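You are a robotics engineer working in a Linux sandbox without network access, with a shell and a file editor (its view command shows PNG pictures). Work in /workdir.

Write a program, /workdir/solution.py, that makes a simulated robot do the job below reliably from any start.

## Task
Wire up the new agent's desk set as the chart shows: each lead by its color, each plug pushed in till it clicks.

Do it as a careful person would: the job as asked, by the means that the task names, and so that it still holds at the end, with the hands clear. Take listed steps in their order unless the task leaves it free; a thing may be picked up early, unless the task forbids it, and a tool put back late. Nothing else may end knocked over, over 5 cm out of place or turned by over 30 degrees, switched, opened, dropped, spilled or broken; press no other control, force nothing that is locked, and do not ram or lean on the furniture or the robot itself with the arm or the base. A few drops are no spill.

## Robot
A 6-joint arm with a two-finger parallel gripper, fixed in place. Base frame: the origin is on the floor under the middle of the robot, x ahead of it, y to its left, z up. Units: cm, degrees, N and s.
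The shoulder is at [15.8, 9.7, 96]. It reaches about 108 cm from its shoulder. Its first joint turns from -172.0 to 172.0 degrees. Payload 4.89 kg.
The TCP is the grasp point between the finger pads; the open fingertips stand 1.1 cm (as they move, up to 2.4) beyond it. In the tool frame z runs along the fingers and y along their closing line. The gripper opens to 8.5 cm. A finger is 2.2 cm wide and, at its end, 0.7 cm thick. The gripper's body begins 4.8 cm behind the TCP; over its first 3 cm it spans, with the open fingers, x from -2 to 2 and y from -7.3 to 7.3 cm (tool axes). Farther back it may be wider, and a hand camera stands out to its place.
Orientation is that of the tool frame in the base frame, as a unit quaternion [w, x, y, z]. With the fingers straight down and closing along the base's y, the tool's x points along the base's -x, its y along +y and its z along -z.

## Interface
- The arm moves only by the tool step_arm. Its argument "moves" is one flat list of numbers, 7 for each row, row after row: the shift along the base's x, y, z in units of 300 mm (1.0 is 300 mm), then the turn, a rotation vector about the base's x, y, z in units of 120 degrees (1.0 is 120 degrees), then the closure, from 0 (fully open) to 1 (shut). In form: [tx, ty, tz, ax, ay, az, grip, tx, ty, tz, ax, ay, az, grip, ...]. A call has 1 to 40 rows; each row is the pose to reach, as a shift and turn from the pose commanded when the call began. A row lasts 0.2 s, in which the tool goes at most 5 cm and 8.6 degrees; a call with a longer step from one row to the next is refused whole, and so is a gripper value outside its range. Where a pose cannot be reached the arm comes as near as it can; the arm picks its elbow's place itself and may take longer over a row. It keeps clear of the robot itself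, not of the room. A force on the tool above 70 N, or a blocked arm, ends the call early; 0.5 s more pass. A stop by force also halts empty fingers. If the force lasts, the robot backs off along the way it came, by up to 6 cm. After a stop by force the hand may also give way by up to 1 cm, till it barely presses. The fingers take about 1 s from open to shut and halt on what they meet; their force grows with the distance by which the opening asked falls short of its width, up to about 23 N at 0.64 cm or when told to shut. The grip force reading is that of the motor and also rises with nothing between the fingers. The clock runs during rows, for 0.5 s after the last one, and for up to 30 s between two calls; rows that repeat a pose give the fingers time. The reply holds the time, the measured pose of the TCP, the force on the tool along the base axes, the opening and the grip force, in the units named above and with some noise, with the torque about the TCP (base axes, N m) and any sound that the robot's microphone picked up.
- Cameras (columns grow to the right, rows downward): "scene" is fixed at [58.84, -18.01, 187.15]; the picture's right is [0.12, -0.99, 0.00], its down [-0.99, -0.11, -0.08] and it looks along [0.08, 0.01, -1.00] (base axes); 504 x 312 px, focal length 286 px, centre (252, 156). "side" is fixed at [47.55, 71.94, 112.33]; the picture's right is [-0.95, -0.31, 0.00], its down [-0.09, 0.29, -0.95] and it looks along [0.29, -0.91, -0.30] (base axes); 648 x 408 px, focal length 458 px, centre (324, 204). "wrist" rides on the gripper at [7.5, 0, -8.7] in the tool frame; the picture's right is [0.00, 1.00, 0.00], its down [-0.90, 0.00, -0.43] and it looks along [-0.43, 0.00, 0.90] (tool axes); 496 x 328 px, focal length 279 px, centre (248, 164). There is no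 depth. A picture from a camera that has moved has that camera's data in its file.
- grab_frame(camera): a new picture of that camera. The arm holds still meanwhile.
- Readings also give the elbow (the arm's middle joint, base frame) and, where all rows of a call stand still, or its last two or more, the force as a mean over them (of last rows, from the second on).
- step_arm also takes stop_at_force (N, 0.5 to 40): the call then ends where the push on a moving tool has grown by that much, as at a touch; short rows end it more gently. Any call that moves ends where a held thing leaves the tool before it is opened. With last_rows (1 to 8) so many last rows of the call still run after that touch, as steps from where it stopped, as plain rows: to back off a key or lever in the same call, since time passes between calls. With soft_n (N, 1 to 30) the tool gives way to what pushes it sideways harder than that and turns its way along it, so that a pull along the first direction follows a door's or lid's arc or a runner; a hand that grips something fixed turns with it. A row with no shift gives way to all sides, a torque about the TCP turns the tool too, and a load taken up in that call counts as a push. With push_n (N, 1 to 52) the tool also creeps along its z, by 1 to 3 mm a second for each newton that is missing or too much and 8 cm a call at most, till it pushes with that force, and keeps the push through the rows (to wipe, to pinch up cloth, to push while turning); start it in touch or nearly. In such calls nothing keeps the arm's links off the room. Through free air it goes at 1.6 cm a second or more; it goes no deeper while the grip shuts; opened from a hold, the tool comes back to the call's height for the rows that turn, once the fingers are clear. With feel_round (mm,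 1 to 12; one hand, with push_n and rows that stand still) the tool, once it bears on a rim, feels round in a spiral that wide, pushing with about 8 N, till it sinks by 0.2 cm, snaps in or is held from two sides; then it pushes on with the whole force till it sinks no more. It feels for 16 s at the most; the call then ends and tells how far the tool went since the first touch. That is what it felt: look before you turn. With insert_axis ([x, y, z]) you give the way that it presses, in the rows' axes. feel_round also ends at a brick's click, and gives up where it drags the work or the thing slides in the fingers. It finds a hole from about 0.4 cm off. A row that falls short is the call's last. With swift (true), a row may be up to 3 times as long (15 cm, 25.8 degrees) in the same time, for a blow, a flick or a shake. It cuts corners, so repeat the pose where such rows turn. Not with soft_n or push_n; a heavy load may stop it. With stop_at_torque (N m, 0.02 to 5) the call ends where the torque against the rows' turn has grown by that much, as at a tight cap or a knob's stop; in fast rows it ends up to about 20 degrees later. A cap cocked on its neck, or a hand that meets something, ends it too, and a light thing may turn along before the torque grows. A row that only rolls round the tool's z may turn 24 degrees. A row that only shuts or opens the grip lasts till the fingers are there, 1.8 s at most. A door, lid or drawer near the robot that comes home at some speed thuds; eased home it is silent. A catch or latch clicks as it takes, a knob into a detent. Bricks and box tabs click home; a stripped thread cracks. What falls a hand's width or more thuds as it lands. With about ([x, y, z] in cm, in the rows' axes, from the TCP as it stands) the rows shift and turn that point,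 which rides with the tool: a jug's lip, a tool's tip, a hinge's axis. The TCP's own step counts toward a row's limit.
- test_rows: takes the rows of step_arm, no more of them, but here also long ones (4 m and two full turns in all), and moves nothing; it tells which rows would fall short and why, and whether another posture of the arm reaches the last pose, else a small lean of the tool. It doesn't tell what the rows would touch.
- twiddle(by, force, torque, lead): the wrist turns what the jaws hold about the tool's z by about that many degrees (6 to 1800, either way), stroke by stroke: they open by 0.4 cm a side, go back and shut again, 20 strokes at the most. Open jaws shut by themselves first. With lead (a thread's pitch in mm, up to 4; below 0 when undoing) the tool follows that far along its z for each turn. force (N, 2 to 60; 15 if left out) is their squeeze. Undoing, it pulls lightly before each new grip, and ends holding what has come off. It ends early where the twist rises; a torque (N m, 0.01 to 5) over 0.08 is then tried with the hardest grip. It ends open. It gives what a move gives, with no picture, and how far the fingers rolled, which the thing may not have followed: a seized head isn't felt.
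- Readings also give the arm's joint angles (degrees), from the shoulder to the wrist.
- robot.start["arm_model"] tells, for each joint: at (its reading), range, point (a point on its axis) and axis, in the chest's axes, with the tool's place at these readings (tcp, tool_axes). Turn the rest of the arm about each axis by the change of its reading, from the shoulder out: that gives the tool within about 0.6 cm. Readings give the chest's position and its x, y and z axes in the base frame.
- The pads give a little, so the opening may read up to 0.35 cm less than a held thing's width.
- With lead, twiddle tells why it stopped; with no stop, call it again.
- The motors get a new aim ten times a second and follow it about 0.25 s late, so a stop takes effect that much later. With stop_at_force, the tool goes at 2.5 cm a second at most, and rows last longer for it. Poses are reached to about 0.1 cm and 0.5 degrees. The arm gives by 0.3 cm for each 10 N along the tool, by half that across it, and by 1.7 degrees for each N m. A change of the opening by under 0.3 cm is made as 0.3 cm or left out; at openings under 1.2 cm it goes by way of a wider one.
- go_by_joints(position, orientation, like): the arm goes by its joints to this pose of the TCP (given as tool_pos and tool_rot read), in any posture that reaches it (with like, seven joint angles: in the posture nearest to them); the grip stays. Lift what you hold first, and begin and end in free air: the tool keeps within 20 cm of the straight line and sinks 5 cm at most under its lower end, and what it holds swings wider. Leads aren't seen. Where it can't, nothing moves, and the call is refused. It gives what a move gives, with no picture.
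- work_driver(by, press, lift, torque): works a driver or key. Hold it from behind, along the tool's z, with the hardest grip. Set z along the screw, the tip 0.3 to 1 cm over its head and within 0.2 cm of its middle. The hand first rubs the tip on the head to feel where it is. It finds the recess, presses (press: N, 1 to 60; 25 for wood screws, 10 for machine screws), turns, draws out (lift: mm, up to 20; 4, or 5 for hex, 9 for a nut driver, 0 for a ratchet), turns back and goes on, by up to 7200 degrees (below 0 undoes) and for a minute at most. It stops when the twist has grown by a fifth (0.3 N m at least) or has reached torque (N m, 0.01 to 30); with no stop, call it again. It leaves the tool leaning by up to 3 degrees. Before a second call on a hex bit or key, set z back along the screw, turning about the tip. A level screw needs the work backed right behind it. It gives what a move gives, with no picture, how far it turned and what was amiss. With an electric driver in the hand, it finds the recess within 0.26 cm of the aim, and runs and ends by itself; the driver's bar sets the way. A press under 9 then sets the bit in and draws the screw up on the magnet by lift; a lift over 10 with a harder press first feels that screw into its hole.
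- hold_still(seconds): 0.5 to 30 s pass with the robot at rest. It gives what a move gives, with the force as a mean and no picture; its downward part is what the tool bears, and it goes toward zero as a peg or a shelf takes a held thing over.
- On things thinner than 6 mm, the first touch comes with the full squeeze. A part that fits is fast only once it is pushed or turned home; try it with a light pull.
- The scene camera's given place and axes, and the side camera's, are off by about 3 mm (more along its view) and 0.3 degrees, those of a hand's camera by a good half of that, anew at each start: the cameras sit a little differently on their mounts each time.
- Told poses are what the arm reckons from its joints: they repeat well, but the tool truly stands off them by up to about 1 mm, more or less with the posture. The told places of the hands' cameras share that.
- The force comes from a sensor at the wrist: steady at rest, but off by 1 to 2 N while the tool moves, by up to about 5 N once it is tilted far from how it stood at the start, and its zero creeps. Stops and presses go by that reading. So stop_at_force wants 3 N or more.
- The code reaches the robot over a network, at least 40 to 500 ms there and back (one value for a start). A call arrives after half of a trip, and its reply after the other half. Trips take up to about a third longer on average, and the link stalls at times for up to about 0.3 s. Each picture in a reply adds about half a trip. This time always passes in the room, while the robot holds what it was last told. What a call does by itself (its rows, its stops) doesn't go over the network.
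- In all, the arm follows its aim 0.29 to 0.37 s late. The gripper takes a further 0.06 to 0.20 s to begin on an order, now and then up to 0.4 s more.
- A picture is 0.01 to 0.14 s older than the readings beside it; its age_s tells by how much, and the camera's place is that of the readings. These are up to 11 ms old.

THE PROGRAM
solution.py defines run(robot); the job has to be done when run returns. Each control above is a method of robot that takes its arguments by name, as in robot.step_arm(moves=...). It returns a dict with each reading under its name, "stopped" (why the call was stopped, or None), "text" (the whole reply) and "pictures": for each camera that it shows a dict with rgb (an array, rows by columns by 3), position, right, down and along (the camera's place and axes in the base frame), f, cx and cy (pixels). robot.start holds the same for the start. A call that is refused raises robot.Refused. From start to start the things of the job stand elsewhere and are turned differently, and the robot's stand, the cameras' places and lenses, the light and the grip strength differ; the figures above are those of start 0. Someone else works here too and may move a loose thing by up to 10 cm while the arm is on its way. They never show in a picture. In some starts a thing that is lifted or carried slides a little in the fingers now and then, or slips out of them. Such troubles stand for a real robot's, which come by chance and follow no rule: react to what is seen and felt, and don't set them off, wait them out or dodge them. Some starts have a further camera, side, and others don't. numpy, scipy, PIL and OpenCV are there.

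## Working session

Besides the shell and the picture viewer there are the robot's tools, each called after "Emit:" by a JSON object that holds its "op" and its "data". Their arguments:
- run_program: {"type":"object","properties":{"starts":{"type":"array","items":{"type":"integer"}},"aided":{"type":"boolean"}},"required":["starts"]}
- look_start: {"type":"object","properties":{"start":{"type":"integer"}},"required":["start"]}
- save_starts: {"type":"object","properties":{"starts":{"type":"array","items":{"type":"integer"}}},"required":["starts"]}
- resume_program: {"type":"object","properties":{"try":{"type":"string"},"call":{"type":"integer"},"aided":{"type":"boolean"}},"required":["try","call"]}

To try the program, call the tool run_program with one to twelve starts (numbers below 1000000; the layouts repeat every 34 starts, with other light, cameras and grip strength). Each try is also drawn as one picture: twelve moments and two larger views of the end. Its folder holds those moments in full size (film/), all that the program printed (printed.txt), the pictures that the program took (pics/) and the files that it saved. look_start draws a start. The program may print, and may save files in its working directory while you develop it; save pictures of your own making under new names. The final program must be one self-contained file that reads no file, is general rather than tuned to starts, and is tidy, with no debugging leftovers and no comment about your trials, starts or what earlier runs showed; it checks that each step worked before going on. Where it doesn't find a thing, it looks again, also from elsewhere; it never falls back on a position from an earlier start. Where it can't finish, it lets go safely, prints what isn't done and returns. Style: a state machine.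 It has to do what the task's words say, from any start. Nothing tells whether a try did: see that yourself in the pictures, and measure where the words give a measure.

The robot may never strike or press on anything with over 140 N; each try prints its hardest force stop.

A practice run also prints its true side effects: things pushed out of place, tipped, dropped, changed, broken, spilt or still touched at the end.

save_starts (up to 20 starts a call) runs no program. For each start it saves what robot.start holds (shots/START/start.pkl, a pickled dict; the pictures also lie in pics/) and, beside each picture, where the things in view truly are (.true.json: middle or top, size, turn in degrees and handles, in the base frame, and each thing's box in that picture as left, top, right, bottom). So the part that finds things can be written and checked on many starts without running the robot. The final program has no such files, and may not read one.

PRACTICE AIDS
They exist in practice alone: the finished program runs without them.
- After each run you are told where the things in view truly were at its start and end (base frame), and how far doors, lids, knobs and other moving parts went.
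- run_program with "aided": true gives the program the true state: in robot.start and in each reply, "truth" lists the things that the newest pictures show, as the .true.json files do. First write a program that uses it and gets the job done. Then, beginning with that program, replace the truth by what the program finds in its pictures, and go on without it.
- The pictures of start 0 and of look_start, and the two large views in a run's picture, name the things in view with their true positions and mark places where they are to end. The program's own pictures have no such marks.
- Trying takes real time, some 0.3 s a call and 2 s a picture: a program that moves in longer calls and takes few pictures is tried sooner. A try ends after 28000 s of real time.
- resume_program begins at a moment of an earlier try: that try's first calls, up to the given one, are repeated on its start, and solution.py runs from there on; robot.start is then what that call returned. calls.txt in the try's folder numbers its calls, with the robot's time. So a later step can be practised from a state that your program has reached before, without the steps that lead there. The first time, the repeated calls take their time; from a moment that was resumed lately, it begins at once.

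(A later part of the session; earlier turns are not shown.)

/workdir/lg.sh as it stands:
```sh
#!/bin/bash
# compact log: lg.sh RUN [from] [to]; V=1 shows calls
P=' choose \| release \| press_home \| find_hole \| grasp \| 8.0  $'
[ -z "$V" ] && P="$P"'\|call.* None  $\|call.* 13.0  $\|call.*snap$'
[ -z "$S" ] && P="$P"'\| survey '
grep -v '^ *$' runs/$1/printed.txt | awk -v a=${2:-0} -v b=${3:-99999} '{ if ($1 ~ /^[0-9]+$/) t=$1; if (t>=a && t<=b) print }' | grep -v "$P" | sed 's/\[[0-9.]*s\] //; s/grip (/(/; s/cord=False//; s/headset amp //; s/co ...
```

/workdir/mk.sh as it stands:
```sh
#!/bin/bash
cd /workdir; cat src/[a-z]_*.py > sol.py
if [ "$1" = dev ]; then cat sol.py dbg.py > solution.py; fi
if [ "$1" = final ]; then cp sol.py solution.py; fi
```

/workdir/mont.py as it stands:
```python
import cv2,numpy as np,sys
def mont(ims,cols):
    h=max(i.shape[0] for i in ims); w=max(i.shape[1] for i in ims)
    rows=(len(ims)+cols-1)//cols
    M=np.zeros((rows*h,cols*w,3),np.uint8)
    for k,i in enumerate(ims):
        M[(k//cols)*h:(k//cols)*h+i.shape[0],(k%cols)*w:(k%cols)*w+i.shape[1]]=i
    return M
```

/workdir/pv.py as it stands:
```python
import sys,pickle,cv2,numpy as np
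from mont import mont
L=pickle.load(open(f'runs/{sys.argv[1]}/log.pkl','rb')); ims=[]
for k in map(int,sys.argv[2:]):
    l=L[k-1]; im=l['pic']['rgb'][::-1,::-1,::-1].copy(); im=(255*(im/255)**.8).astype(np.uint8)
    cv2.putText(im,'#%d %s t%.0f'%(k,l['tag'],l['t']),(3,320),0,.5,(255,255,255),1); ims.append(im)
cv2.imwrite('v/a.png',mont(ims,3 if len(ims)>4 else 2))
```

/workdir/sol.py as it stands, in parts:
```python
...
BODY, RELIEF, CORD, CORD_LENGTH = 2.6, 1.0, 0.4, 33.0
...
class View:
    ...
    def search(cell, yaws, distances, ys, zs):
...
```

Emit:
{"op": "run_program", "data": {"starts": [0,1,8,12,14,19,20,24]}}

```text
start 0: the program ran to its end; ended at 829 s after 436 calls; force stops 0; side effects: none; picture: runs/009_start0/film.png
truly, at the start (base frame, cm): red lead middle [66.0, 7.6, 74.3]; red plug middle [77.1, 10.7, 74.5], turned -89.0 degrees; red plug middle [77.2, 4.7, 74.5], turned -89.0 degrees; green lead middle [61.8, 23.3, 74.3]; green plug middle [73.3, 24.3, 74.5], turned -100.0 degrees; green plug middle [72.3, 18.4, 74.5], turned -100.0 degrees; blue lead middle [61.6, -22.4, 74.3]; blue plug middle [72.8, -19.5, 74.6], turned -90.0 degrees; blue plug middle [72.7, -25.5, 74.6], turned -90.0 degrees; yellow lead middle [71.7, -5.1, 74.3]; yellow plug middle [82.3, -0.6, 74.6], turned -82.0 degrees; yellow plug middle [83.1, -6.6, 74.6], turned -82.0 degrees; purple lead middle [68.5, -54.6, 74.3]; purple plug middle [79.2, -50.6, 74.5], turned -85.0 degrees; purple plug middle [79.7, -56.6, 74.5], turned -85.0 degrees; orange lead middle [60.6, -39.0, 74.3]
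truly, at the end (base frame, cm): red lead middle [74.3, 22.5, 75.7]; red plug middle [85.4, 26.5, 77.3], turned -90.0 degrees; red plug middle [85.3, 18.7, 77.3], turned -90.0 degrees; green lead middle [74.4, 8.9, 75.8]; green plug middle [85.3, 13.3, 77.3], turned -90.0 degrees; green plug middle [85.3, 5.5, 77.3], turned -90.0 degrees; blue lead middle [74.7, -8.0, 75.8]; blue plug middle [85.3, -0.5, 77.3], turned -90.0 degrees; blue plug middle [85.3, -15.5, 77.3], turned -90.0 degrees; yellow lead middle [75.0, -15.2, 75.7]; yellow plug middle [85.3, -6.5, 77.3], turned -90.0 degrees; yellow plug middle [85.3, -24.0, 77.3], turned -90.0 degrees; purple lead middle [74.6, -36.9, 75.7]; purple plug middle [85.1, -30.1, 77.3], turned -90.0 degrees; purple plug middle [85.1, -43.9, 77.3], turned -90.0 degrees; orange lead middle [74.8, -44.2, 75.8]
 fit 0.97
      rear y=-8.5 0.08 0.04 fit 0.94
      rear y=0.0 0.08 0.00 fit 0.97
      rear y=9.0 0.04 0.00 fit 0.94
      rear y=15.0 0.08 0.04 fit 0.96
      rear y=21.0 0.00 0.04 fit 0.95
      rear y=28.8 0.08 0.04 fit 0.95
      rear y=34.2 0.00 0.04 fit 0.95
      rear y=42.0 0.04 0.00 fit 0.96
      rear y=-28.3 0.08 0.00 fit 0.97
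      rear y=-36.7 0.12 -0.04 fit 0.96
825 #88 check_ports [2.2s] 
All twelve plugs have clicked home.
829 #88 park [0.0s] 
                                                                                                                                                                                                                                                                                                                                                                                                                                                                                                                                                                                                                                                                                                                                                                                                                                                                                                                                                                                                                                                                                                                                                                                                                                                                                                                                                                                                                                                                                                                                                                                                                                                                                                                                                                                                                                                                                                                                                                            
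SUMMARY t=829 plugged 12 {'make_room': 5, 'inspect': 14, 'grasp': 14, 'draw_out': 2, 'carry': 12, 'find_hole': 12, 'lay_down': 2} []

start 1: the program ran to its end; ended at 835 s after 554 calls; force stops 0; side effects: none; picture: runs/009_start1/film.png
truly, at the start (base frame, cm): red lead middle [61.9, -6.4, 74.4]; red plug middle [73.1, -3.5, 74.6], turned -88.0 degrees; red plug middle [73.1, -9.4, 74.5], turned -91.0 degrees; green lead middle [62.0, -0.6, 74.4]; green plug middle [71.5, 6.1, 74.5], turned -70.0 degrees; green plug middle [73.6, 0.5, 74.5], turned -71.0 degrees; blue lead middle [49.0, -32.4, 74.4]; blue plug middle [58.4, -25.5, 74.6], turned -70.0 degrees; blue plug middle [60.5, -31.3, 74.8], turned -69.0 degrees; yellow lead middle [55.4, -22.3, 74.3]; yellow plug middle [63.4, -14.2, 74.6], turned -57.0 degrees; yellow plug middle [66.6, -19.2, 74.6], turned -57.0 degrees; purple lead middle [48.2, -62.0, 74.3]; purple plug middle [55.6, -53.4, 74.5], turned -56.0 degrees; purple plug middle [59.0, -58.4, 74.5], turned -56.0 degrees; orange lead middle [55.9, -34.3, 74.3]
truly, at the end (base frame, cm): red lead middle [64.3, 12.6, 75.8]; red plug middle [75.3, 16.5, 77.3], turned -90.0 degrees; red plug middle [75.3, 8.7, 77.3], turned -90.0 degrees; green lead middle [64.3, -0.7, 75.8]; green plug middle [75.3, 3.3, 77.3], turned -90.0 degrees; green plug middle [75.3, -4.5, 77.3], turned -90.0 degrees; blue lead middle [64.8, -17.4, 75.8]; blue plug middle [75.3, -10.5, 77.3], turned -90.0 degrees; blue plug middle [75.3, -25.5, 77.3], turned -90.0 degrees; yellow lead middle [65.0, -25.1, 75.7]; yellow plug middle [75.3, -16.5, 77.3], turned -90.0 degrees; yellow plug middle [75.3, -34.0, 77.3], turned -90.0 degrees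; purple lead middle [64.6, -46.8, 75.8]; purple plug middle [75.1, -40.0, 77.3], turned -90.0 degrees; purple plug middle [75.1, -53.8, 77.3], turned -90.0 degrees; orange lead middle [64.8, -54.1, 75.7]
 0.93
      rear y=42.0 0.12 0.00 fit 0.95
      rear y=21.0 0.08 0.00 fit 0.94
      rear y=15.0 0.12 0.04 fit 0.95
      rear y=9.0 0.04 0.04 fit 0.93
      rear y=0.0 0.16 0.00 fit 0.96
      rear y=-8.5 0.12 0.00 fit 0.93
      rear y=-14.5 0.08 0.00 fit 0.96
      rear y=-20.5 0.04 0.00 fit 0.94
      rear y=-28.3 0.08 0.04 fit 0.96
      rear y=-36.7 0.04 -0.04 fit 0.95
831 #131 check_ports [2.1s] 
All twelve plugs have clicked home.
835 #131 park [0.0s] 
                                                                                                                                                                                                                                                                                                                                                                                                                                                                                                                                                                                                                                                                                                                                                                                                                                                                                                                                                                                                                                                                                                                                                                                                                                                                                                                                                                                                                                                                                                                                                                                                                                                                                                                                                                                                 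                                                                                                                                                                           
SUMMARY t=835 plugged 12 {'make_room': 4, 'inspect': 14, 'grasp': 14, 'draw_out': 1, 'carry': 12, 'find_hole': 12, 'lay_down': 1} []

start 8: the program ran to its end; ended at 703 s after 414 calls; force stops 0; side effects: none; picture: runs/009_start8/film.png
truly, at the start (base frame, cm): red lead middle [50.4, -10.1, 74.3]; red plug middle [61.5, -13.5, 74.5], turned -122.0 degrees; red plug middle [58.4, -18.6, 74.5], turned -122.0 degrees; green lead middle [53.1, 6.3, 74.3]; green plug middle [64.6, 8.1, 74.5], turned -96.0 degrees; green plug middle [64.0, 2.2, 74.5], turned -96.0 degrees; blue lead middle [54.4, -31.6, 74.4]; blue plug middle [65.4, -35.1, 74.6], turned -124.0 degrees; blue plug middle [62.2, -40.2, 74.6], turned -123.0 degrees; yellow lead middle [55.3, -23.7, 74.3]; yellow plug middle [67.1, -22.3, 74.6], turned -95.0 degrees; yellow plug middle [65.5, -27.7, 74.6], turned -97.0 degrees; purple lead middle [57.3, -67.4, 74.3]; purple plug middle [68.4, -65.2, 74.5], turned -94.0 degrees; purple plug middle [68.0, -71.2, 74.5], turned -94.0 degrees; orange lead middle [52.9, -44.4, 74.3]
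truly, at the end (base frame, cm): red lead middle [59.3, 2.7, 75.8]; red plug middle [70.4, 6.5, 77.3], turned -90.0 degrees; red plug middle [70.3, -1.3, 77.3], turned -90.0 degrees; green lead middle [59.3, -10.7, 75.8]; green plug middle [70.3, -6.7, 77.3], turned -90.0 degrees; green plug middle [70.3, -14.5, 77.3], turned -90.0 degrees; blue lead middle [59.7, -28.0, 75.8]; blue plug middle [70.3, -20.5, 77.3], turned -90.0 degrees; blue plug middle [70.3, -35.6, 77.3], turned -90.0 degrees; yellow lead middle [60.0, -35.2, 75.7]; yellow plug middle [70.3, -26.5, 77.3], turned -90.0 degrees; yellow plug middle [70.3, -44.0, 77.3], turned -90.0 degrees; purple lead middle [59.6, -57.0, 75.7]; purple plug middle [70.1, -50.1, 77.3], turned -90.0 degrees; purple plug middle [70.1, -63.8, 77.3], turned -90.0 degrees; orange lead middle [59.8, -64.2, 75.9]
t 0.94
      rear y=-14.5 0.00 0.00 fit 0.96
      rear y=-20.5 0.08 0.00 fit 0.95
      rear y=-28.3 0.04 0.00 fit 0.96
      rear y=-36.7 0.04 0.00 fit 0.96
      rear y=9.0 -0.04 0.04 fit 0.93
      rear y=15.0 0.08 0.04 fit 0.96
      rear y=21.0 0.00 0.00 fit 0.95
      rear y=28.8 0.08 0.04 fit 0.96
      rear y=34.2 0.04 0.04 fit 0.94
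      rear y=42.0 0.08 0.00 fit 0.95
698 #81 check_ports [2.0s] 
All twelve plugs have clicked home.
702 #81 park [0.0s] 
                                                                                                                                                                                                                                                                                                                                                                                                                                                                                                                                                                                                                                                                                                                                                                                                                                                                                                                                                                                                                                                                                                                                                                                                                                                                                                                                                                                                                                                                                                                                                                                                                                                                                                                                                                                                                                                                                                                                                                            
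SUMMARY t=702 plugged 12 {'make_room': 5, 'inspect': 14, 'grasp': 14, 'draw_out': 2, 'carry': 12, 'find_hole': 12, 'lay_down': 2} []

start 12: the program ran to its end; ended at 774 s after 475 calls; force stops 0; side effects: none; picture: runs/009_start12/film.png
truly, at the start (base frame, cm): red lead middle [55.3, -11.7, 74.3]; red plug middle [66.0, -7.4, 74.5], turned -83.0 degrees; red plug middle [66.7, -13.4, 74.5], turned -83.0 degrees; green lead middle [45.8, 2.9, 74.3]; green plug middle [57.1, 0.3, 74.5], turned -118.0 degrees; green plug middle [54.3, -5.0, 74.5], turned -118.0 degrees; blue lead middle [55.0, -42.1, 74.3]; blue plug middle [65.5, -37.4, 74.6], turned -81.0 degrees; blue plug middle [66.5, -43.3, 74.6], turned -81.0 degrees; yellow lead middle [56.4, -26.9, 74.3]; yellow plug middle [64.8, -18.9, 74.6], turned -61.0 degrees; yellow plug middle [67.7, -24.2, 74.6], turned -61.0 degrees; purple lead middle [56.0, -66.9, 74.3]; purple plug middle [67.3, -66.3, 74.5], turned -102.0 degrees; purple plug middle [66.1, -72.1, 74.5], turned -102.0 degrees; orange lead middle [53.1, -52.0, 74.3]
truly, at the end (base frame, cm): red lead middle [59.3, 2.6, 75.8]; red plug middle [70.3, 6.5, 77.3], turned -90.0 degrees; red plug middle [70.3, -1.3, 77.3], turned -90.0 degrees; green lead middle [59.5, -11.8, 75.7]; green plug middle [70.3, -6.7, 77.3], turned -90.0 degrees; green plug middle [70.3, -14.5, 77.3], turned -90.0 degrees; blue lead middle [59.7, -27.9, 75.7]; blue plug middle [70.3, -20.5, 77.3], turned -90.0 degrees; blue plug middle [70.3, -35.5, 77.2], turned -90.0 degrees; yellow lead middle [60.0, -35.2, 75.7]; yellow plug middle [70.3, -26.5, 77.3], turned -90.0 degrees; yellow plug middle [70.3, -44.0, 77.3], turned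 -90.0 degrees; purple lead middle [59.6, -56.9, 75.7]; purple plug middle [70.1, -50.0, 77.3], turned -90.0 degrees; purple plug middle [70.1, -63.8, 77.3], turned -90.0 degrees; orange lead middle [59.8, -64.2, 75.9]
rear y=-14.5 0.04 0.04 fit 0.97
      rear y=-20.5 0.08 0.00 fit 0.96
      rear y=-28.3 0.04 0.04 fit 0.96
      rear y=-36.7 0.00 0.04 fit 0.96
      rear y=9.0 0.00 0.04 fit 0.94
      rear y=15.0 0.08 0.04 fit 0.96
      rear y=21.0 0.00 0.04 fit 0.95
      rear y=28.8 0.04 0.04 fit 0.95
      rear y=34.2 0.04 0.00 fit 0.94
      rear y=42.0 0.08 0.00 fit 0.96
770 #99 check_ports [2.1s] 
All twelve plugs have clicked home.
774 #99 park [0.0s] 
                                                                                                                                                                                                                                                                                                                                                                                                                                                                                                                                                                                                                                                                                                                                                                                                                                                                                                                                                                                                                                                                                                                                                                                                                                                                                                                                                                                                                                                                                                                                                                                                                                                                                                                                                                                                 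                                                                                                                                                                           
SUMMARY t=774 plugged 12 {'make_room': 5, 'inspect': 15, 'grasp': 15, 'draw_out': 1, 'carry': 13, 'find_hole': 12, 'lay_down': 1, 'recover': 1} []

start 14: the program ran to its end; ended at 1116 s after 744 calls; force stops 0; side effects: ds yellow plug a on the floor; ds yellow plug b on the floor; picture: runs/009_start14/film.png
truly, at the start (base frame, cm): red lead middle [58.8, -5.8, 74.3]; red plug middle [68.3, 0.9, 74.5], turned -70.0 degrees; red plug middle [70.4, -4.8, 74.5], turned -70.0 degrees; green lead middle [47.1, 12.8, 74.3]; green plug middle [58.5, 10.9, 74.5], turned -115.0 degrees; green plug middle [56.0, 5.4, 74.5], turned -115.0 degrees; blue lead middle [60.3, -19.4, 74.4]; blue plug middle [70.3, -25.1, 74.7], turned -132.0 degrees; blue plug middle [66.5, -29.2, 74.7], turned -132.0 degrees; yellow lead middle [60.9, -21.3, 74.4]; yellow plug middle [69.7, -13.7, 74.7], turned -64.0 degrees; yellow plug middle [72.3, -19.1, 74.6], turned -65.0 degrees; purple lead middle [53.1, -61.6, 74.3]; purple plug middle [60.2, -52.7, 74.5], turned -54.0 degrees; purple plug middle [63.7, -57.5, 74.5], turned -54.0 degrees; orange lead middle [56.8, -48.5, 74.3]
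truly, at the end (base frame, cm): red lead middle [64.3, 12.6, 75.8]; red plug middle [75.4, 16.5, 77.3], turned -90.0 degrees; red plug middle [75.4, 8.7, 77.3], turned -90.0 degrees; green lead middle [64.5, -2.0, 75.7]; green plug middle [75.3, 3.3, 77.3], turned -90.0 degrees; green plug middle [75.3, -4.5, 77.3], turned -90.0 degrees; blue lead middle [64.7, -17.9, 75.7]; blue plug middle [75.3, -10.5, 77.3], turned -90.0 degrees; blue plug middle [75.3, -25.5, 77.3], turned -90.0 degrees; yellow lead middle [30.4, -5.1, 0.3]; yellow plug middle [40.3, -14.1, 0.6], turned -145.0 degrees; yellow plug middle [27.0, -16.7, 0.6], turned -172.0 degrees; purple lead middle [64.6, -46.9, 75.8]; purple plug middle [75.1, -40.1, 77.3], turned -90.0 degrees; purple plug middle [75.1, -53.8, 77.3], turned -90.0 degrees; orange lead middle [64.8, -54.1, 75.7]
0.5 0.08 -0.04 fit 0.95
      rear y=-14.5 0.12 -0.04 fit 0.97
      rear y=0.0 0.20 0.04 fit 0.96
      rear y=15.0 0.16 0.00 fit 0.96
      rear y=21.0 0.04 0.00 fit 0.95
      rear y=28.8 0.04 0.04 fit 0.95
      rear y=34.2 0.04 0.00 fit 0.94
      rear y=42.0 0.08 0.00 fit 0.96
1111 #186 check_ports [1.8s] 
Not done: the yellow lead is not in the phone PC port.
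Not done: the yellow lead is not in the computer LAN port.
1116 #186 park [0.0s] 
                                                                                                                                                                                                                                                                                                                                                                                                                                                                                                                                                                                                                                                                                                                                                                                                                                                                                                                                                                                                                                                                                                                                                                                                                                                                                                                                                                                                                                                                                                                                                                                                                                                                                                                                                                                                                                                                                                                                                                            
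SUMMARY t=1116 plugged 10 {'make_room': 6, 'inspect': 15, 'grasp': 15, 'draw_out': 4, 'carry': 10, 'find_hole': 10, 'lay_down': 4} ['thud', 'thud']

start 19: the program ran to its end; ended at 755 s after 451 calls; force stops 0; side effects: none; picture: runs/009_start19/film.png
truly, at the start (base frame, cm): red lead middle [56.2, -14.7, 74.3]; red plug middle [66.9, -10.3, 74.5], turned -82.0 degrees; red plug middle [67.7, -16.2, 74.5], turned -82.0 degrees; green lead middle [41.1, 3.8, 74.2]; green plug middle [52.6, 5.3, 74.5], turned -98.0 degrees; green plug middle [51.8, -0.6, 74.5], turned -98.0 degrees; blue lead middle [44.5, -31.3, 74.3]; blue plug middle [56.0, -29.9, 74.6], turned -98.0 degrees; blue plug middle [55.1, -35.9, 74.6], turned -98.0 degrees; yellow lead middle [52.5, -25.6, 74.3]; yellow plug middle [62.6, -21.8, 74.6], turned -74.0 degrees; yellow plug middle [64.3, -27.5, 74.6], turned -74.0 degrees; purple lead middle [41.6, -53.7, 74.2]; purple plug middle [52.2, -49.7, 74.5], turned -85.0 degrees; purple plug middle [52.8, -55.6, 74.5], turned -85.0 degrees; orange lead middle [54.7, -57.6, 74.4]
truly, at the end (base frame, cm): red lead middle [59.3, 7.6, 75.8]; red plug middle [70.4, 11.5, 77.3], turned -90.0 degrees; red plug middle [70.3, 3.7, 77.3], turned -90.0 degrees; green lead middle [59.5, -6.7, 75.7]; green plug middle [70.3, -1.7, 77.3], turned -90.0 degrees; green plug middle [70.3, -9.5, 77.3], turned -90.0 degrees; blue lead middle [59.7, -22.5, 75.8]; blue plug middle [70.3, -15.5, 77.3], turned -90.0 degrees; blue plug middle [70.3, -30.5, 77.3], turned -90.0 degrees; yellow lead middle [60.1, -29.3, 75.7]; yellow plug middle [70.3, -21.5, 77.3], turned -90.0 degrees; yellow plug middle [70.3, -39.0, 77.3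], turned -90.0 degrees; purple lead middle [59.8, -51.3, 75.8]; purple plug middle [70.1, -45.0, 77.3], turned -90.0 degrees; purple plug middle [70.1, -58.8, 77.3], turned -90.0 degrees; orange lead middle [59.8, -59.1, 75.7]
t 0.95
      rear y=-14.5 0.08 0.00 fit 0.97
      rear y=-20.5 0.08 -0.04 fit 0.96
      rear y=-28.3 0.08 0.00 fit 0.97
      rear y=-36.7 0.04 0.00 fit 0.96
      rear y=9.0 0.04 0.08 fit 0.94
      rear y=15.0 0.16 0.00 fit 0.97
      rear y=21.0 0.08 0.00 fit 0.96
      rear y=28.8 0.08 0.04 fit 0.96
      rear y=34.2 0.04 0.08 fit 0.95
      rear y=42.0 0.04 0.08 fit 0.96
750 #89 check_ports [2.1s] 
All twelve plugs have clicked home.
755 #89 park [0.0s] 
                                                                                                                                                                                                                                                                                                                                                                                                                                                                                                                                                                                                                                                                                                                                                                                                                                                                                                                                                                                                                                                                                                                                                                                                                                                                                                                                                                                                                                                                                                                                                                                                                                                                                                                                                                          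                                                                                                                                                                                                  
SUMMARY t=755 plugged 12 {'make_room': 6, 'inspect': 15, 'grasp': 15, 'draw_out': 2, 'carry': 12, 'find_hole': 12, 'lay_down': 2} []

start 20: the program ran to its end; ended at 964 s after 571 calls; force stops 0; side effects: none; picture: runs/009_start20/film.png
truly, at the start (base frame, cm): red lead middle [52.9, -17.2, 74.3]; red plug middle [63.6, -12.7, 74.5], turned -82.0 degrees; red plug middle [64.4, -18.6, 74.5], turned -82.0 degrees; green lead middle [54.6, 13.8, 74.3]; green plug middle [65.7, 10.5, 74.5], turned -121.0 degrees; green plug middle [62.6, 5.4, 74.5], turned -121.0 degrees; blue lead middle [44.9, -40.3, 74.3]; blue plug middle [55.4, -35.6, 74.6], turned -81.0 degrees; blue plug middle [56.4, -41.6, 74.6], turned -81.0 degrees; yellow lead middle [56.0, -31.7, 74.3]; yellow plug middle [66.7, -28.1, 74.6], turned -82.0 degrees; yellow plug middle [67.5, -34.1, 74.6], turned -82.0 degrees; purple lead middle [43.7, -56.5, 74.3]; purple plug middle [54.8, -53.9, 74.5], turned -92.0 degrees; purple plug middle [54.5, -59.9, 74.5], turned -92.0 degrees; orange lead middle [55.9, -56.5, 74.4]
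truly, at the end (base frame, cm): red lead middle [59.3, 2.7, 75.8]; red plug middle [70.3, 6.5, 77.3], turned -90.0 degrees; red plug middle [70.3, -1.3, 77.3], turned -90.0 degrees; green lead middle [59.3, -10.5, 75.8]; green plug middle [70.3, -6.7, 77.3], turned -90.0 degrees; green plug middle [70.3, -14.5, 77.3], turned -90.0 degrees; blue lead middle [59.8, -27.3, 75.8]; blue plug middle [70.3, -20.5, 77.3], turned -90.0 degrees; blue plug middle [70.3, -35.5, 77.3], turned -90.0 degrees; yellow lead middle [60.0, -34.8, 75.7]; yellow plug middle [70.3, -26.5, 77.3], turned -90.0 degrees; yellow plug middle [70.3, -44.0, 77.3], turned -90.0 degrees; purple lead middle [59.6, -56.9, 75.8]; purple plug middle [70.1, -50.0, 77.3], turned -90.0 degrees; purple plug middle [70.1, -63.8, 77.3], turned -90.0 degrees; orange lead middle [60.9, -61.2, 75.8]
 0.95
      rear y=-14.5 0.12 0.08 fit 0.97
      rear y=-20.5 0.12 0.04 fit 0.96
      rear y=-28.3 0.12 0.12 fit 0.96
      rear y=-36.7 0.12 0.04 fit 0.96
      rear y=9.0 0.00 0.04 fit 0.94
      rear y=15.0 0.08 0.04 fit 0.96
      rear y=21.0 0.04 0.08 fit 0.95
      rear y=28.8 0.12 0.04 fit 0.96
      rear y=34.2 0.04 0.04 fit 0.94
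      rear y=42.0 0.08 0.04 fit 0.97
959 #113 check_ports [2.1s] 
All twelve plugs have clicked home.
964 #113 park [0.0s] 
                                                                                                                                                                                                                                                                                                                                                                                                                                                                                                                                                                                                                                                                                                                                                                                                                                                                                                                                                                                                                                                                                                                                                                                                                                                                                                                                                                                                                                                                                                                                                                                                                                                                                                                                                                                                                                                                                                                                                                            
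SUMMARY t=964 plugged 12 {'make_room': 6, 'inspect': 17, 'grasp': 17, 'draw_out': 2, 'carry': 13, 'find_hole': 13, 'lay_down': 3} []

start 24: the program ran to its end; ended at 872 s after 531 calls; force stops 0; side effects: none; picture: runs/009_start24/film.png
truly, at the start (base frame, cm): red lead middle [64.4, 12.1, 74.3]; red plug middle [76.0, 13.0, 74.5], turned -101.0 degrees; red plug middle [74.9, 7.1, 74.5], turned -101.0 degrees; green lead middle [66.3, 31.3, 74.3]; green plug middle [77.3, 27.7, 74.5], turned -123.0 degrees; green plug middle [74.0, 22.6, 74.5], turned -123.0 degrees; blue lead middle [55.7, -21.0, 74.3]; blue plug middle [64.8, -13.9, 74.6], turned -67.0 degrees; blue plug middle [67.1, -19.4, 74.6], turned -67.0 degrees; yellow lead middle [63.9, -5.8, 74.3]; yellow plug middle [73.5, 0.6, 74.6], turned -71.0 degrees; yellow plug middle [75.4, -5.1, 74.6], turned -71.0 degrees; purple lead middle [60.7, -49.1, 74.3]; purple plug middle [72.1, -48.6, 74.5], turned -103.0 degrees; purple plug middle [70.7, -54.4, 74.5], turned -103.0 degrees; orange lead middle [65.2, -34.5, 74.3]
truly, at the end (base frame, cm): red lead middle [69.5, 23.6, 75.8]; red plug middle [80.4, 26.5, 77.3], turned -90.0 degrees; red plug middle [80.4, 18.7, 77.3], turned -90.0 degrees; green lead middle [69.3, 9.3, 75.8]; green plug middle [80.4, 13.3, 77.3], turned -90.0 degrees; green plug middle [80.4, 5.5, 77.3], turned -90.0 degrees; blue lead middle [69.8, -7.3, 75.8]; blue plug middle [80.3, -0.5, 77.3], turned -90.0 degrees; blue plug middle [80.3, -15.6, 77.3], turned -90.0 degrees; yellow lead middle [70.0, -15.3, 75.7]; yellow plug middle [80.3, -6.5, 77.3], turned -90.0 degrees; yellow plug middle [80.3, -24.1, 77.3], turned -90.0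 degrees; purple lead middle [69.6, -36.9, 75.8]; purple plug middle [80.1, -30.1, 77.3], turned -90.0 degrees; purple plug middle [80.1, -43.8, 77.3], turned -90.0 degrees; orange lead middle [69.8, -44.1, 75.7]
94
      rear y=-14.5 0.08 0.00 fit 0.97
      rear y=-20.5 0.08 -0.04 fit 0.95
      rear y=-28.3 0.04 0.04 fit 0.96
      rear y=-36.7 0.08 0.00 fit 0.96
      rear y=9.0 -0.04 0.04 fit 0.93
      rear y=15.0 0.12 0.00 fit 0.96
      rear y=21.0 0.04 0.00 fit 0.96
      rear y=28.8 0.08 0.00 fit 0.96
      rear y=34.2 0.00 0.00 fit 0.93
      rear y=42.0 -0.04 0.00 fit 0.96
868 #106 check_ports [2.1s] 
All twelve plugs have clicked home.
872 #106 park [0.0s] 
                                                                                                                                                                                                                                                                                                                                                                                                                                                                                                                                                                                                                                                                                                                                                                                                                                                                                                                                                                                                                                                                                                                                                                                                                                                                                                                                                                                                                                                                                                                                                                                                                                                                                                                                                                                         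                                                                                                                                                                                   
SUMMARY t=872 plugged 12 {'make_room': 5, 'inspect': 17, 'grasp': 17, 'draw_out': 2, 'carry': 13, 'find_hole': 13, 'lay_down': 3} []
```

```bash
cd /workdir; ./mk.sh final; cp solution.py good_009.py; cp -r src src_009; ./mk.sh dev; sed -i "s/^P=' choose/P='rear y.* [-]*0.[01][0-9] [-]*0.0[0-9] fit 0.9\\\\|fingers 0.0 at z 0.[01]\\\\| carry \\\\| choose/" lg.sh; S=1 W=230 ./lg.sh 009_start14 | grep -v "^[0-9]* #[0-9]* survey *$" | awk '/survey/{ n=split($0,a," "); s=$1" "$2" S"; for(i=4;i<=n;i++) if (a[i] ~ /^yel|^blu/) s=s" "a[i]" "a[i+1]" "a[i+2]" "a[i+3]; if (s ~ /yel/) print s; next} {print}' | head -70
```

```text
3 #1 locate_set 
8 #2 read_chart 
21 #7 sight_ports (76.60 -25.47 74.09) 0.02 mount (-0.18 0.22 0.01)
31 #10 S yel(-7.0 11.7 26 f0.86) yel(-4.5 6.3 25 f0.86) blu(-10.2 -3.5 -40 
54 #13 S yel(-4.4 6.3 25 f0.86) yel(-7.0 11.7 26 f0.85) blu(-10.2 -3.5 -42 
80 #16 S yel(-4.4 6.3 24 f0.86) yel(-7.0 11.7 26 f0.86) blu(-10.2 -3.5 -41 
85 #17 inspect ora(-8.6 -21.0 25 f0.91) -> reader USB (-9.35 -21.39 2.76 24.50 18.00)  open 2.9 cost 0.0
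127 #21 S yel(-4.5 6.3 24 f0.86) yel(-7.0 11.7 26 f0.86) blu(-6.3 0.7 -42 f0.86) blu(-10.2 -3.5 -42 
132 #22 inspect ora(-12.0 -17.2 63 f0.86) -> USB 2 (-12.43 -17.93 2.76 63.31 18.00)  open 2.9 cost 0.0
169 #26 S yel(-4.4 6.3 24 f0.87) yel(-7.0 11.7 25 f0.85) blu(-10.1 -3.5 -41 f0.87) blu(-6.3 0.7 -42 f0.86)
192 #29 S yel(-7.0 11.7 26 f0.86) yel(-4.4 6.3 25 f0.85) blu(-10.1 -3.5 -41 f0.87) blu(-6.3 0.7 -41 f0.86)
197 #30 inspect red(-8.5 26.3 20 f0.93) -> recorder AUDIO (-9.26 26.02 2.76 20.38 18.00)  open 2.3 cost 0.0
256 #38 S yel(-7.0 11.7 25 f0.88) yel(-4.4 6.3 24 f0.86) blu(-6.3 0.6 -43 f0.88) blu(-10.2 -3.5 -41 f0.87)
261 #39 inspect red(-6.8 22.4 -39 f0.93) -> REC (-7.47 22.93 2.76 -39.04 18.00)  open 2.3 cost 0.0
317 #47 S yel(-7.0 11.7 25 f0.87) yel(-4.4 6.3 25 f0.87) blu(-6.3 0.6 -43 f0.87) blu(-10.1 -3.5 -42 f0.87)
363 #54 S yel(-16.1 7.1 10 f0.81) blu(-20.7 1.4 -14 f0.89) blu(-18.1 4.5 -21 f0.89)
398 #61 S yel(-16.1 7.1 10 f0.85) blu(-20.7 1.4 -14 f0.89) blu(-18.1 4.5 -20 f0.88)
400 #62 inspect pur(-19.1 -31.9 14 f0.92) -> USB 1 (-23.11 -32.85 2.60 13.80 6.00) cord=True open 1.6 cost 4.4
412 #62 draw_out 
426 #62 lay_down 
448 #69 S yel(-16.1 7.1 9 f0.85) blu(-20.7 1.4 -14 f0.90) blu(-18.1 4.5 -20 f0.88)
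450 #70 inspect pur(-22.0 -31.0 0 f0.93) -> USB 1 (-22.83 -31.04 2.76 0.46 18.00)  open 2.9 cost 0.0
507 #78 S yel(-16.1 7.1 10 f0.81) blu(-20.8 1.4 -14 f0.90) blu(-18.1 4.5 -19 f0.87)
511 #79 inspect pur(-19.0 -34.7 -83 f0.90) -> light USB (-19.15 -33.86 2.76 -83.09 18.00)  open 2.9 cost 0.0
568 #87 S yel(-16.1 7.1 10 f0.85) blu(-20.7 1.4 -14 f0.89) blu(-18.1 4.5 -21 f0.87)
606 #94 S yel(-16.1 7.1 10 f0.82) blu(-20.7 1.4 -14 f0.89) blu(-18.1 4.5 -21 f0.87)
610 #95 inspect blu(-18.2 4.4 -22 f0.93) -> phone NET (-24.29 7.01 2.60 -21.97 6.00) cord=True open 1.6 cost 7.0
622 #95 draw_out 
call (-25.70 10.96 5.62) F (0.40 0.60 0.10) w 0.32 7.0  thud, thud
636 #95 lay_down 
665 #103 inspect blu(-19.2 10.9 -5 f0.93) -> phone NET (-20.00 10.97 2.76 -4.89 18.00)  open 2.7 cost 0.0
726 #112 inspect blu(-21.0 1.4 -85 f0.91) -> outlet DATA (-21.06 2.20 2.76 -84.52 18.00)  open 2.7 cost 0.0
787 #121 inspect gre(-18.5 35.4 -8 f0.82) -> PHONE (-19.39 35.48 3.14 -7.65 18.00)  open 2.3 cost 3.7
call (-19.39 35.43 3.85) F (1.00 0.60 2.20) w 2.28 4.0 stop row 7 
fingers 3.1 at z 1.21 -> z 1.16 w 3.12
824 #129 inspect gre(-18.5 35.4 -6 f0.86) -> phone AMP (-22.68 35.82 2.60 -6.26 6.00) cord=True open 1.6 cost 4.4
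836 #129 draw_out 
850 #129 lay_down 
878 #137 inspect gre(-21.9 34.3 -0 f0.93) -> phone AMP (-22.79 34.30 2.76 -0.02 18.00)  open 2.3 cost 0.0
941 #146 inspect gre(-19.0 37.1 -23 f0.80) -> PHONE (-24.16 36.48 2.60 61.84 6.00) cord=True open 1.6 cost 4.9
955 #146 draw_out 
968 #146 lay_down 
998 #154 inspect gre(-23.8 34.8 48 f0.93) -> PHONE (-24.37 34.18 2.76 47.67 18.00)  open 2.3 cost 0.0
rear y=0.0 0.20 0.04 fit 0.96
1111 #186 check_ports 
Not done: the yellow lead is not in the phone PC port.
Not done: the yellow lead is not in the LAN port.
1116 #186 park 
SUMMARY t=1116 plugged 10 {'make_room': 6, 'inspect': 15, 'grasp': 15, 'draw_out': 4, 'carry': 10, 'find_hole': 10, 'lay_down': 4} ['thud', 'thud']
```

```bash
cd /workdir && grep -h "make_room \[" runs/009_start14/printed.txt | cut -c1-130; python pv.py 009_start14 46 49 95 62 121 146
```

```text
44 #10 make_room [0.0s] gre(-20.7 31.1 -24 f0.89) gre(-18.2 36.5 -24 f0.87) end (-35.51 40.50) survey
70 #13 make_room [0.0s] pur(-16.4 -27.2 37 f0.87) pur(-12.8 -32.0 34 f0.83) end (-35.37 -39.27) survey
183 #26 make_room [0.0s] gre(-21.1 31.2 -25 f0.89) gre(-19.0 36.9 -22 f0.86) end (-35.46 40.62) survey
338 #47 make_room [0.0s] blu(-6.3 0.6 -43 f0.87) blu(-10.1 -3.5 -42 f0.87) end (-35.37 9.22) survey
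376 #54 make_room [0.0s] pur(-19.2 -31.8 13 f0.75) pur(-18.6 -34.4 20 f0.60) end (-35.40 -38.61) survey
582 #87 make_room [0.0s] blu(-20.7 1.4 -14 f0.89) blu(-18.1 4.5 -21 f0.87) end (-35.42 9.08) survey
```

View /workdir/v/a.png

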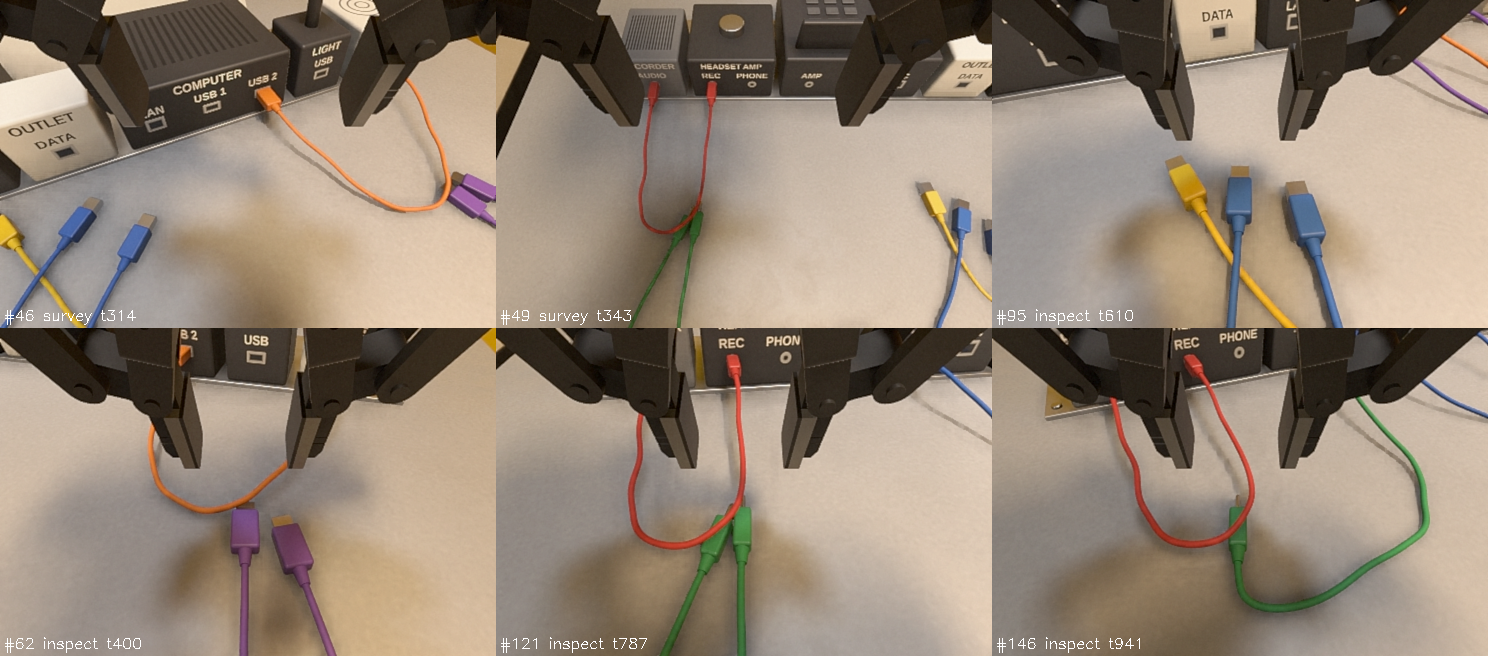

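```bash
cd /workdir && cat > ir.py <<'E'
"""irregular events of runs: ir.py 009 [starts]"""
import sys,glob,re
runs=[f'runs/{sys.argv[1]}_start{s}' for s in sys.argv[2:]] or sorted(glob.glob(f'runs/{sys.argv[1]}_*'),key=lambda r:int(r.split('start')[1]))
for r in runs:
    L=[l.strip() for l in open(r+'/printed.txt') if l.strip()]; out=[]; last=''; fh=0; k=''; sv=0
    for l in L:
        m=re.match(r'(\d+) #(\d+) (\w+) \[.*?\] ?(.*)',l)
        if m:
            n,x=m[3],m[4]
            if n=='inspect':
                last='#%s %s'%(m[2],x.split(' -> ')[0]); c=re.search(r'cost ([\d.]+)',x)
                if 'NOT' in x: out.append(last)
                elif 'cord=True' in x: out.append(last+' CORD')
                elif float(c[1])>1.4: out.append(last+' c'+c[1])
            if n=='survey' and int(m[2])-int(k or 0)>3: sv+=1
            if n=='grasp' and 'FAILED' in x: out.append(last+' GRASPFAIL '+x[:17])
            if n=='carry': fh=0
            if n=='find_hole' and fh>0: out.append('#%s rim x%d'%(m[2],fh))
            if n in('recover','regrip') or n=='lay_down' and prev!='draw_out': out.append('#%s t%s %s after %s'%(m[2],m[1],n.upper(),prev))
            prev=n; k=m[2]
        elif l.startswith('call'):
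            if re.search('pop|thud|crack',l): out.append('#%s %s'%(k,l.split()[-1].upper()))
            if ' 13.0 stopped' in l: fh+=1
            if ' 7.0 stopped' in l or 'None stopped' in l: out.append('#%s stop %s'%(k,re.sub(r'stopped in row \d+: ','',l[5:])[:75]))
        elif l.startswith('rear') and prev=='grasp' and abs(float(l.split()[2]))>0.27: out.append('#%s %s'%(k,l))
        elif l.startswith(('Not done','Traceback')): out.append(l[:60])
    print(r.split('start')[1],L[-1].split('{')[0][8:],'long surveys',sv,'|',' | '.join(out))
E
python ir.py 009
```

```text
0 t=829 plugged 12  long surveys 0 | #35 gre(-18.7 41.5 75 f0.72) CORD | #70 ora(-18.7 -22.3 20 f0.84) CORD
1 t=835 plugged 12  long surveys 13 | #57 pur(-16.8 -34.4 -69 f0.88) c2.3 | #104 gre(-12.3 37.4 61 f0.76) c3.2 | #104 gre(-12.3 37.4 61 f0.76) GRASPFAIL tipz 0.50 w 3.16  | #112 gre(-12.3 37.4 60 f0.76) CORD | #118 gre(-19.9 33.6 81 f0.94) c1.7
8 t=702 plugged 12  long surveys 0 | #45 red(-18.7 25.8 -19 f0.83) CORD | #52 red(-20.3 21.3 -88 f0.91) c1.9 | #63 blu(-18.1 1.8 -24 f0.83) CORD | #68 blu(-19.5 -0.3 -79 f0.90) c2.4
12 t=774 plugged 12  long surveys 0 | #30 gre(-18.4 34.4 -14 f0.93) c2.1 | #35 gre(-17.9 37.5 -23 f0.83) c2.4 | #35 gre(-17.9 37.5 -23 f0.83) GRASPFAIL tipz 0.50 w 3.12  | #39 gre(-17.6 39.4 53 f0.97) CORD | #51 stop (-7.33 -20.77 8.76) F (-0.70 0.00 -0.30) w 0.0 7.0 the held thing left the  | #51 t391 RECOVER after carry | #70 ora(-16.8 -15.3 67 f0.88) c2.0
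14 t=1116 plugged 10  long surveys 18 | #62 pur(-19.1 -31.9 14 f0.92) CORD | #95 blu(-18.2 4.4 -22 f0.93) CORD | #95 THUD | #121 gre(-18.5 35.4 -8 f0.82) c3.7 | #121 gre(-18.5 35.4 -8 f0.82) GRASPFAIL tipz 0.50 w 3.08  | #129 gre(-18.5 35.4 -6 f0.86) CORD | #146 gre(-19.0 37.1 -23 f0.80) CORD | Not done: the yellow lead is not in the phone PC port. | Not done: the yellow lead is not in the computer LAN port.
19 t=755 plugged 12  long surveys 0 | #45 rear y=28.8 -0.36 0.04 fit 0.95 | #55 pur(-17.1 -27.5 -72 f0.81) CORD | #69 blu(-18.9 2.3 -4 f0.89) CORD | #74 blu(-18.4 -0.1 7 f0.88) GRASPFAIL tipz 0.12 w 3.52  | #76 blu(-18.3 -0.1 -55 f0.88) c3.0
20 t=964 plugged 12  long surveys 11 | #17 rim x1 | #23 rim x1 | #48 blu(-18.4 -0.9 2 f0.77) c2.9 | #48 blu(-18.4 -0.9 2 f0.77) GRASPFAIL tipz 0.50 w 3.49  | #68 red(-18.8 21.6 5 f0.93) c2.1 | #78 pur(-17.8 -23.7 -19 f0.87) CORD | #82 rim x6 | #82 t698 LAY_DOWN after find_hole | #86 rim x3 | #93 blu(-18.5 -1.0 2 f0.76) CORD | #98 blu(-17.6 -2.6 19 f0.90) GRASPFAIL tipz 0.12 w 2.69  | #100 blu(-16.7 -3.3 -48 f0.91) c2.3
24 t=872 plugged 12  long surveys 7 | #28 blu(-18.4 -1.8 5 f0.74) c3.1 | #28 blu(-18.4 -1.8 5 f0.74) GRASPFAIL tipz 0.50 w 3.48  | #56 red(-19.3 24.2 -6 f0.85) CORD | #74 pur(-18.5 -31.4 -7 f0.90) c2.2 | #75 rim x6 | #75 t633 LAY_DOWN after find_hole | #86 blu(-20.2 -1.8 3 f0.87) CORD | #91 blu(-18.3 -3.6 16 f0.91) GRASPFAIL tipz 0.12 w 3.48  | #93 blu(-17.9 -3.3 -54 f0.88) c2.5
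```

```bash
cd /workdir && cat > pm.py <<'E'
"""pm.py RUN start:n start:n ... central crops of wrist pictures"""
import sys,pickle,cv2,numpy as np,functools
from mont import mont
load=functools.cache(lambda s:pickle.load(open(f'runs/{sys.argv[1]}_start{s}/log.pkl','rb'))); ims=[]
for a in sys.argv[2:]:
    s,k=a.split(':'); l=load(s)[int(k)-1]; im=l['pic']['rgb'][::-1,::-1,::-1]; im=(255*(im/255)**.8).astype(np.uint8)
    if l['tag'] in('carry','check_ports'): im=cv2.resize(im[50:215,166:330],(280,280),interpolation=cv2.INTER_CUBIC)
    elif l['tag']=='inspect': im=im[48:,108:388].copy()
    else: im=np.vstack([cv2.resize(im,(280,185),interpolation=cv2.INTER_AREA),np.zeros((95,280,3),np.uint8)])
    cv2.putText(im,'%s#%s %s'%(s,k,l['tag'][:5]),(3,274),0,.5,(255,255,255),1); ims.append(im)
cv2.imwrite('v/a.png',mont(ims,min(5,len(ims))))
E
python pm.py 009 20:81 20:82 20:86 24:74 24:75 0:35 1:104 12:39 19:55 12:51; V=1 ./lg.sh 009_start20 660 700 | grep -v "8.0  $" | head -22;  V=1 ./lg.sh 009_start24 590 635| grep -v "8.0  $" | head -20; grep -m3 " survey " runs/009_start1/printed.txt | cut -c1-420
```

```text
698 #82 lay_down 
call (-3.84 -14.57 6.01) F (-2.60 -0.90 -0.50) w 1.71 13.0 stop row 10: the force on the tool changed by as much as was ask 
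call (-4.43 -14.54 6.04) F (-0.80 -0.80 0.30) w 1.71 None  
call (-3.90 -14.57 5.67) F (-1.80 -1.00 0.60) w 1.71 13.0 stop row 10: the force on the tool changed by as much as was ask 
call (-4.40 -14.49 5.63) F (-0.60 -0.60 0.20) w 1.71 None  
call (-3.87 -14.56 6.28) F (-2.20 -0.50 -1.00) w 1.68 13.0 stop row 11: the force on the tool changed by as much as was ask 
call (-4.38 -14.52 6.30) F (-0.30 -0.40 -0.80) w 1.68 None  
call (-3.85 -14.19 6.03) F (-2.10 -1.00 -0.90) w 1.68 13.0 stop row 10: the force on the tool changed by as much as was ask 
call (-4.38 -14.17 6.02) F (-0.70 -0.80 -0.20) w 1.68 None  
call (-3.84 -14.82 5.97) F (-2.60 -1.00 -0.70) w 1.68 13.0 stop row 10: the force on the tool changed by as much as was ask 
call (-4.41 -14.79 5.97) F (0.00 -0.50 0.50) w 1.68 None  
call (-3.83 -14.59 5.25) F (-1.30 -1.30 -0.50) w 1.68 13.0 stop row 10: the force on the tool changed by as much as was ask 
call (-4.43 -14.56 5.27) F (-0.50 -0.80 0.10) w 1.68 None  
633 #75 lay_down 
34 #12 survey [3.4s] red(-3.7 16.2 0 f0.85) red(-3.8 22.0 1 f0.82) ora(-12.5 -16.6 -28 f0.80) ora(-9.7 -11.3 -30 f0.80) yel(-10.1 6.2 31 f0.85) yel(-13.3 11.3 33 f0.85) gre(-5.3 31.5 19 f0.83) gre(-3.2 25.9 17 f0.82) blu(-18.4 -0.1 19 f0.87) blu(-16.2 -5.9 21 f0.81) pur(-20.9 -27.9 34 f0.86) pur(-17.6 -32.9 33 f0.81)
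85 #19 survey [3.3s] red(-3.7 16.1 0 f0.85) red(-3.8 21.9 1 f0.81) ora(-9.6 -11.4 -30 f0.82) ora(-12.5 -16.6 -28 f0.79) yel(-12.9 11.0 58 f0.88) gre(-5.3 31.5 18 f0.83) gre(-3.3 25.8 17 f0.82) blu(-16.2 -5.9 22 f0.81) blu(-18.3 -0.0 19 f0.81) pur(-20.9 -27.9 34 f0.87) pur(-17.6 -32.9 33 f0.82)
141 #28 survey [3.8s] red(-3.7 16.2 -0 f0.84) red(-3.8 22.0 1 f0.82) ora(-9.6 -11.5 -29 f0.88) ora(-12.5 -16.7 -28 f0.86) gre(-5.2 31.5 19 f0.85) gre(-3.3 25.8 17 f0.80) blu(-16.6 -1.3 40 f0.65) blu(-18.3 -0.2 16 f0.37) pur(-20.9 -27.9 34 f0.86) pur(-17.5 -32.9 31 f0.82)
```

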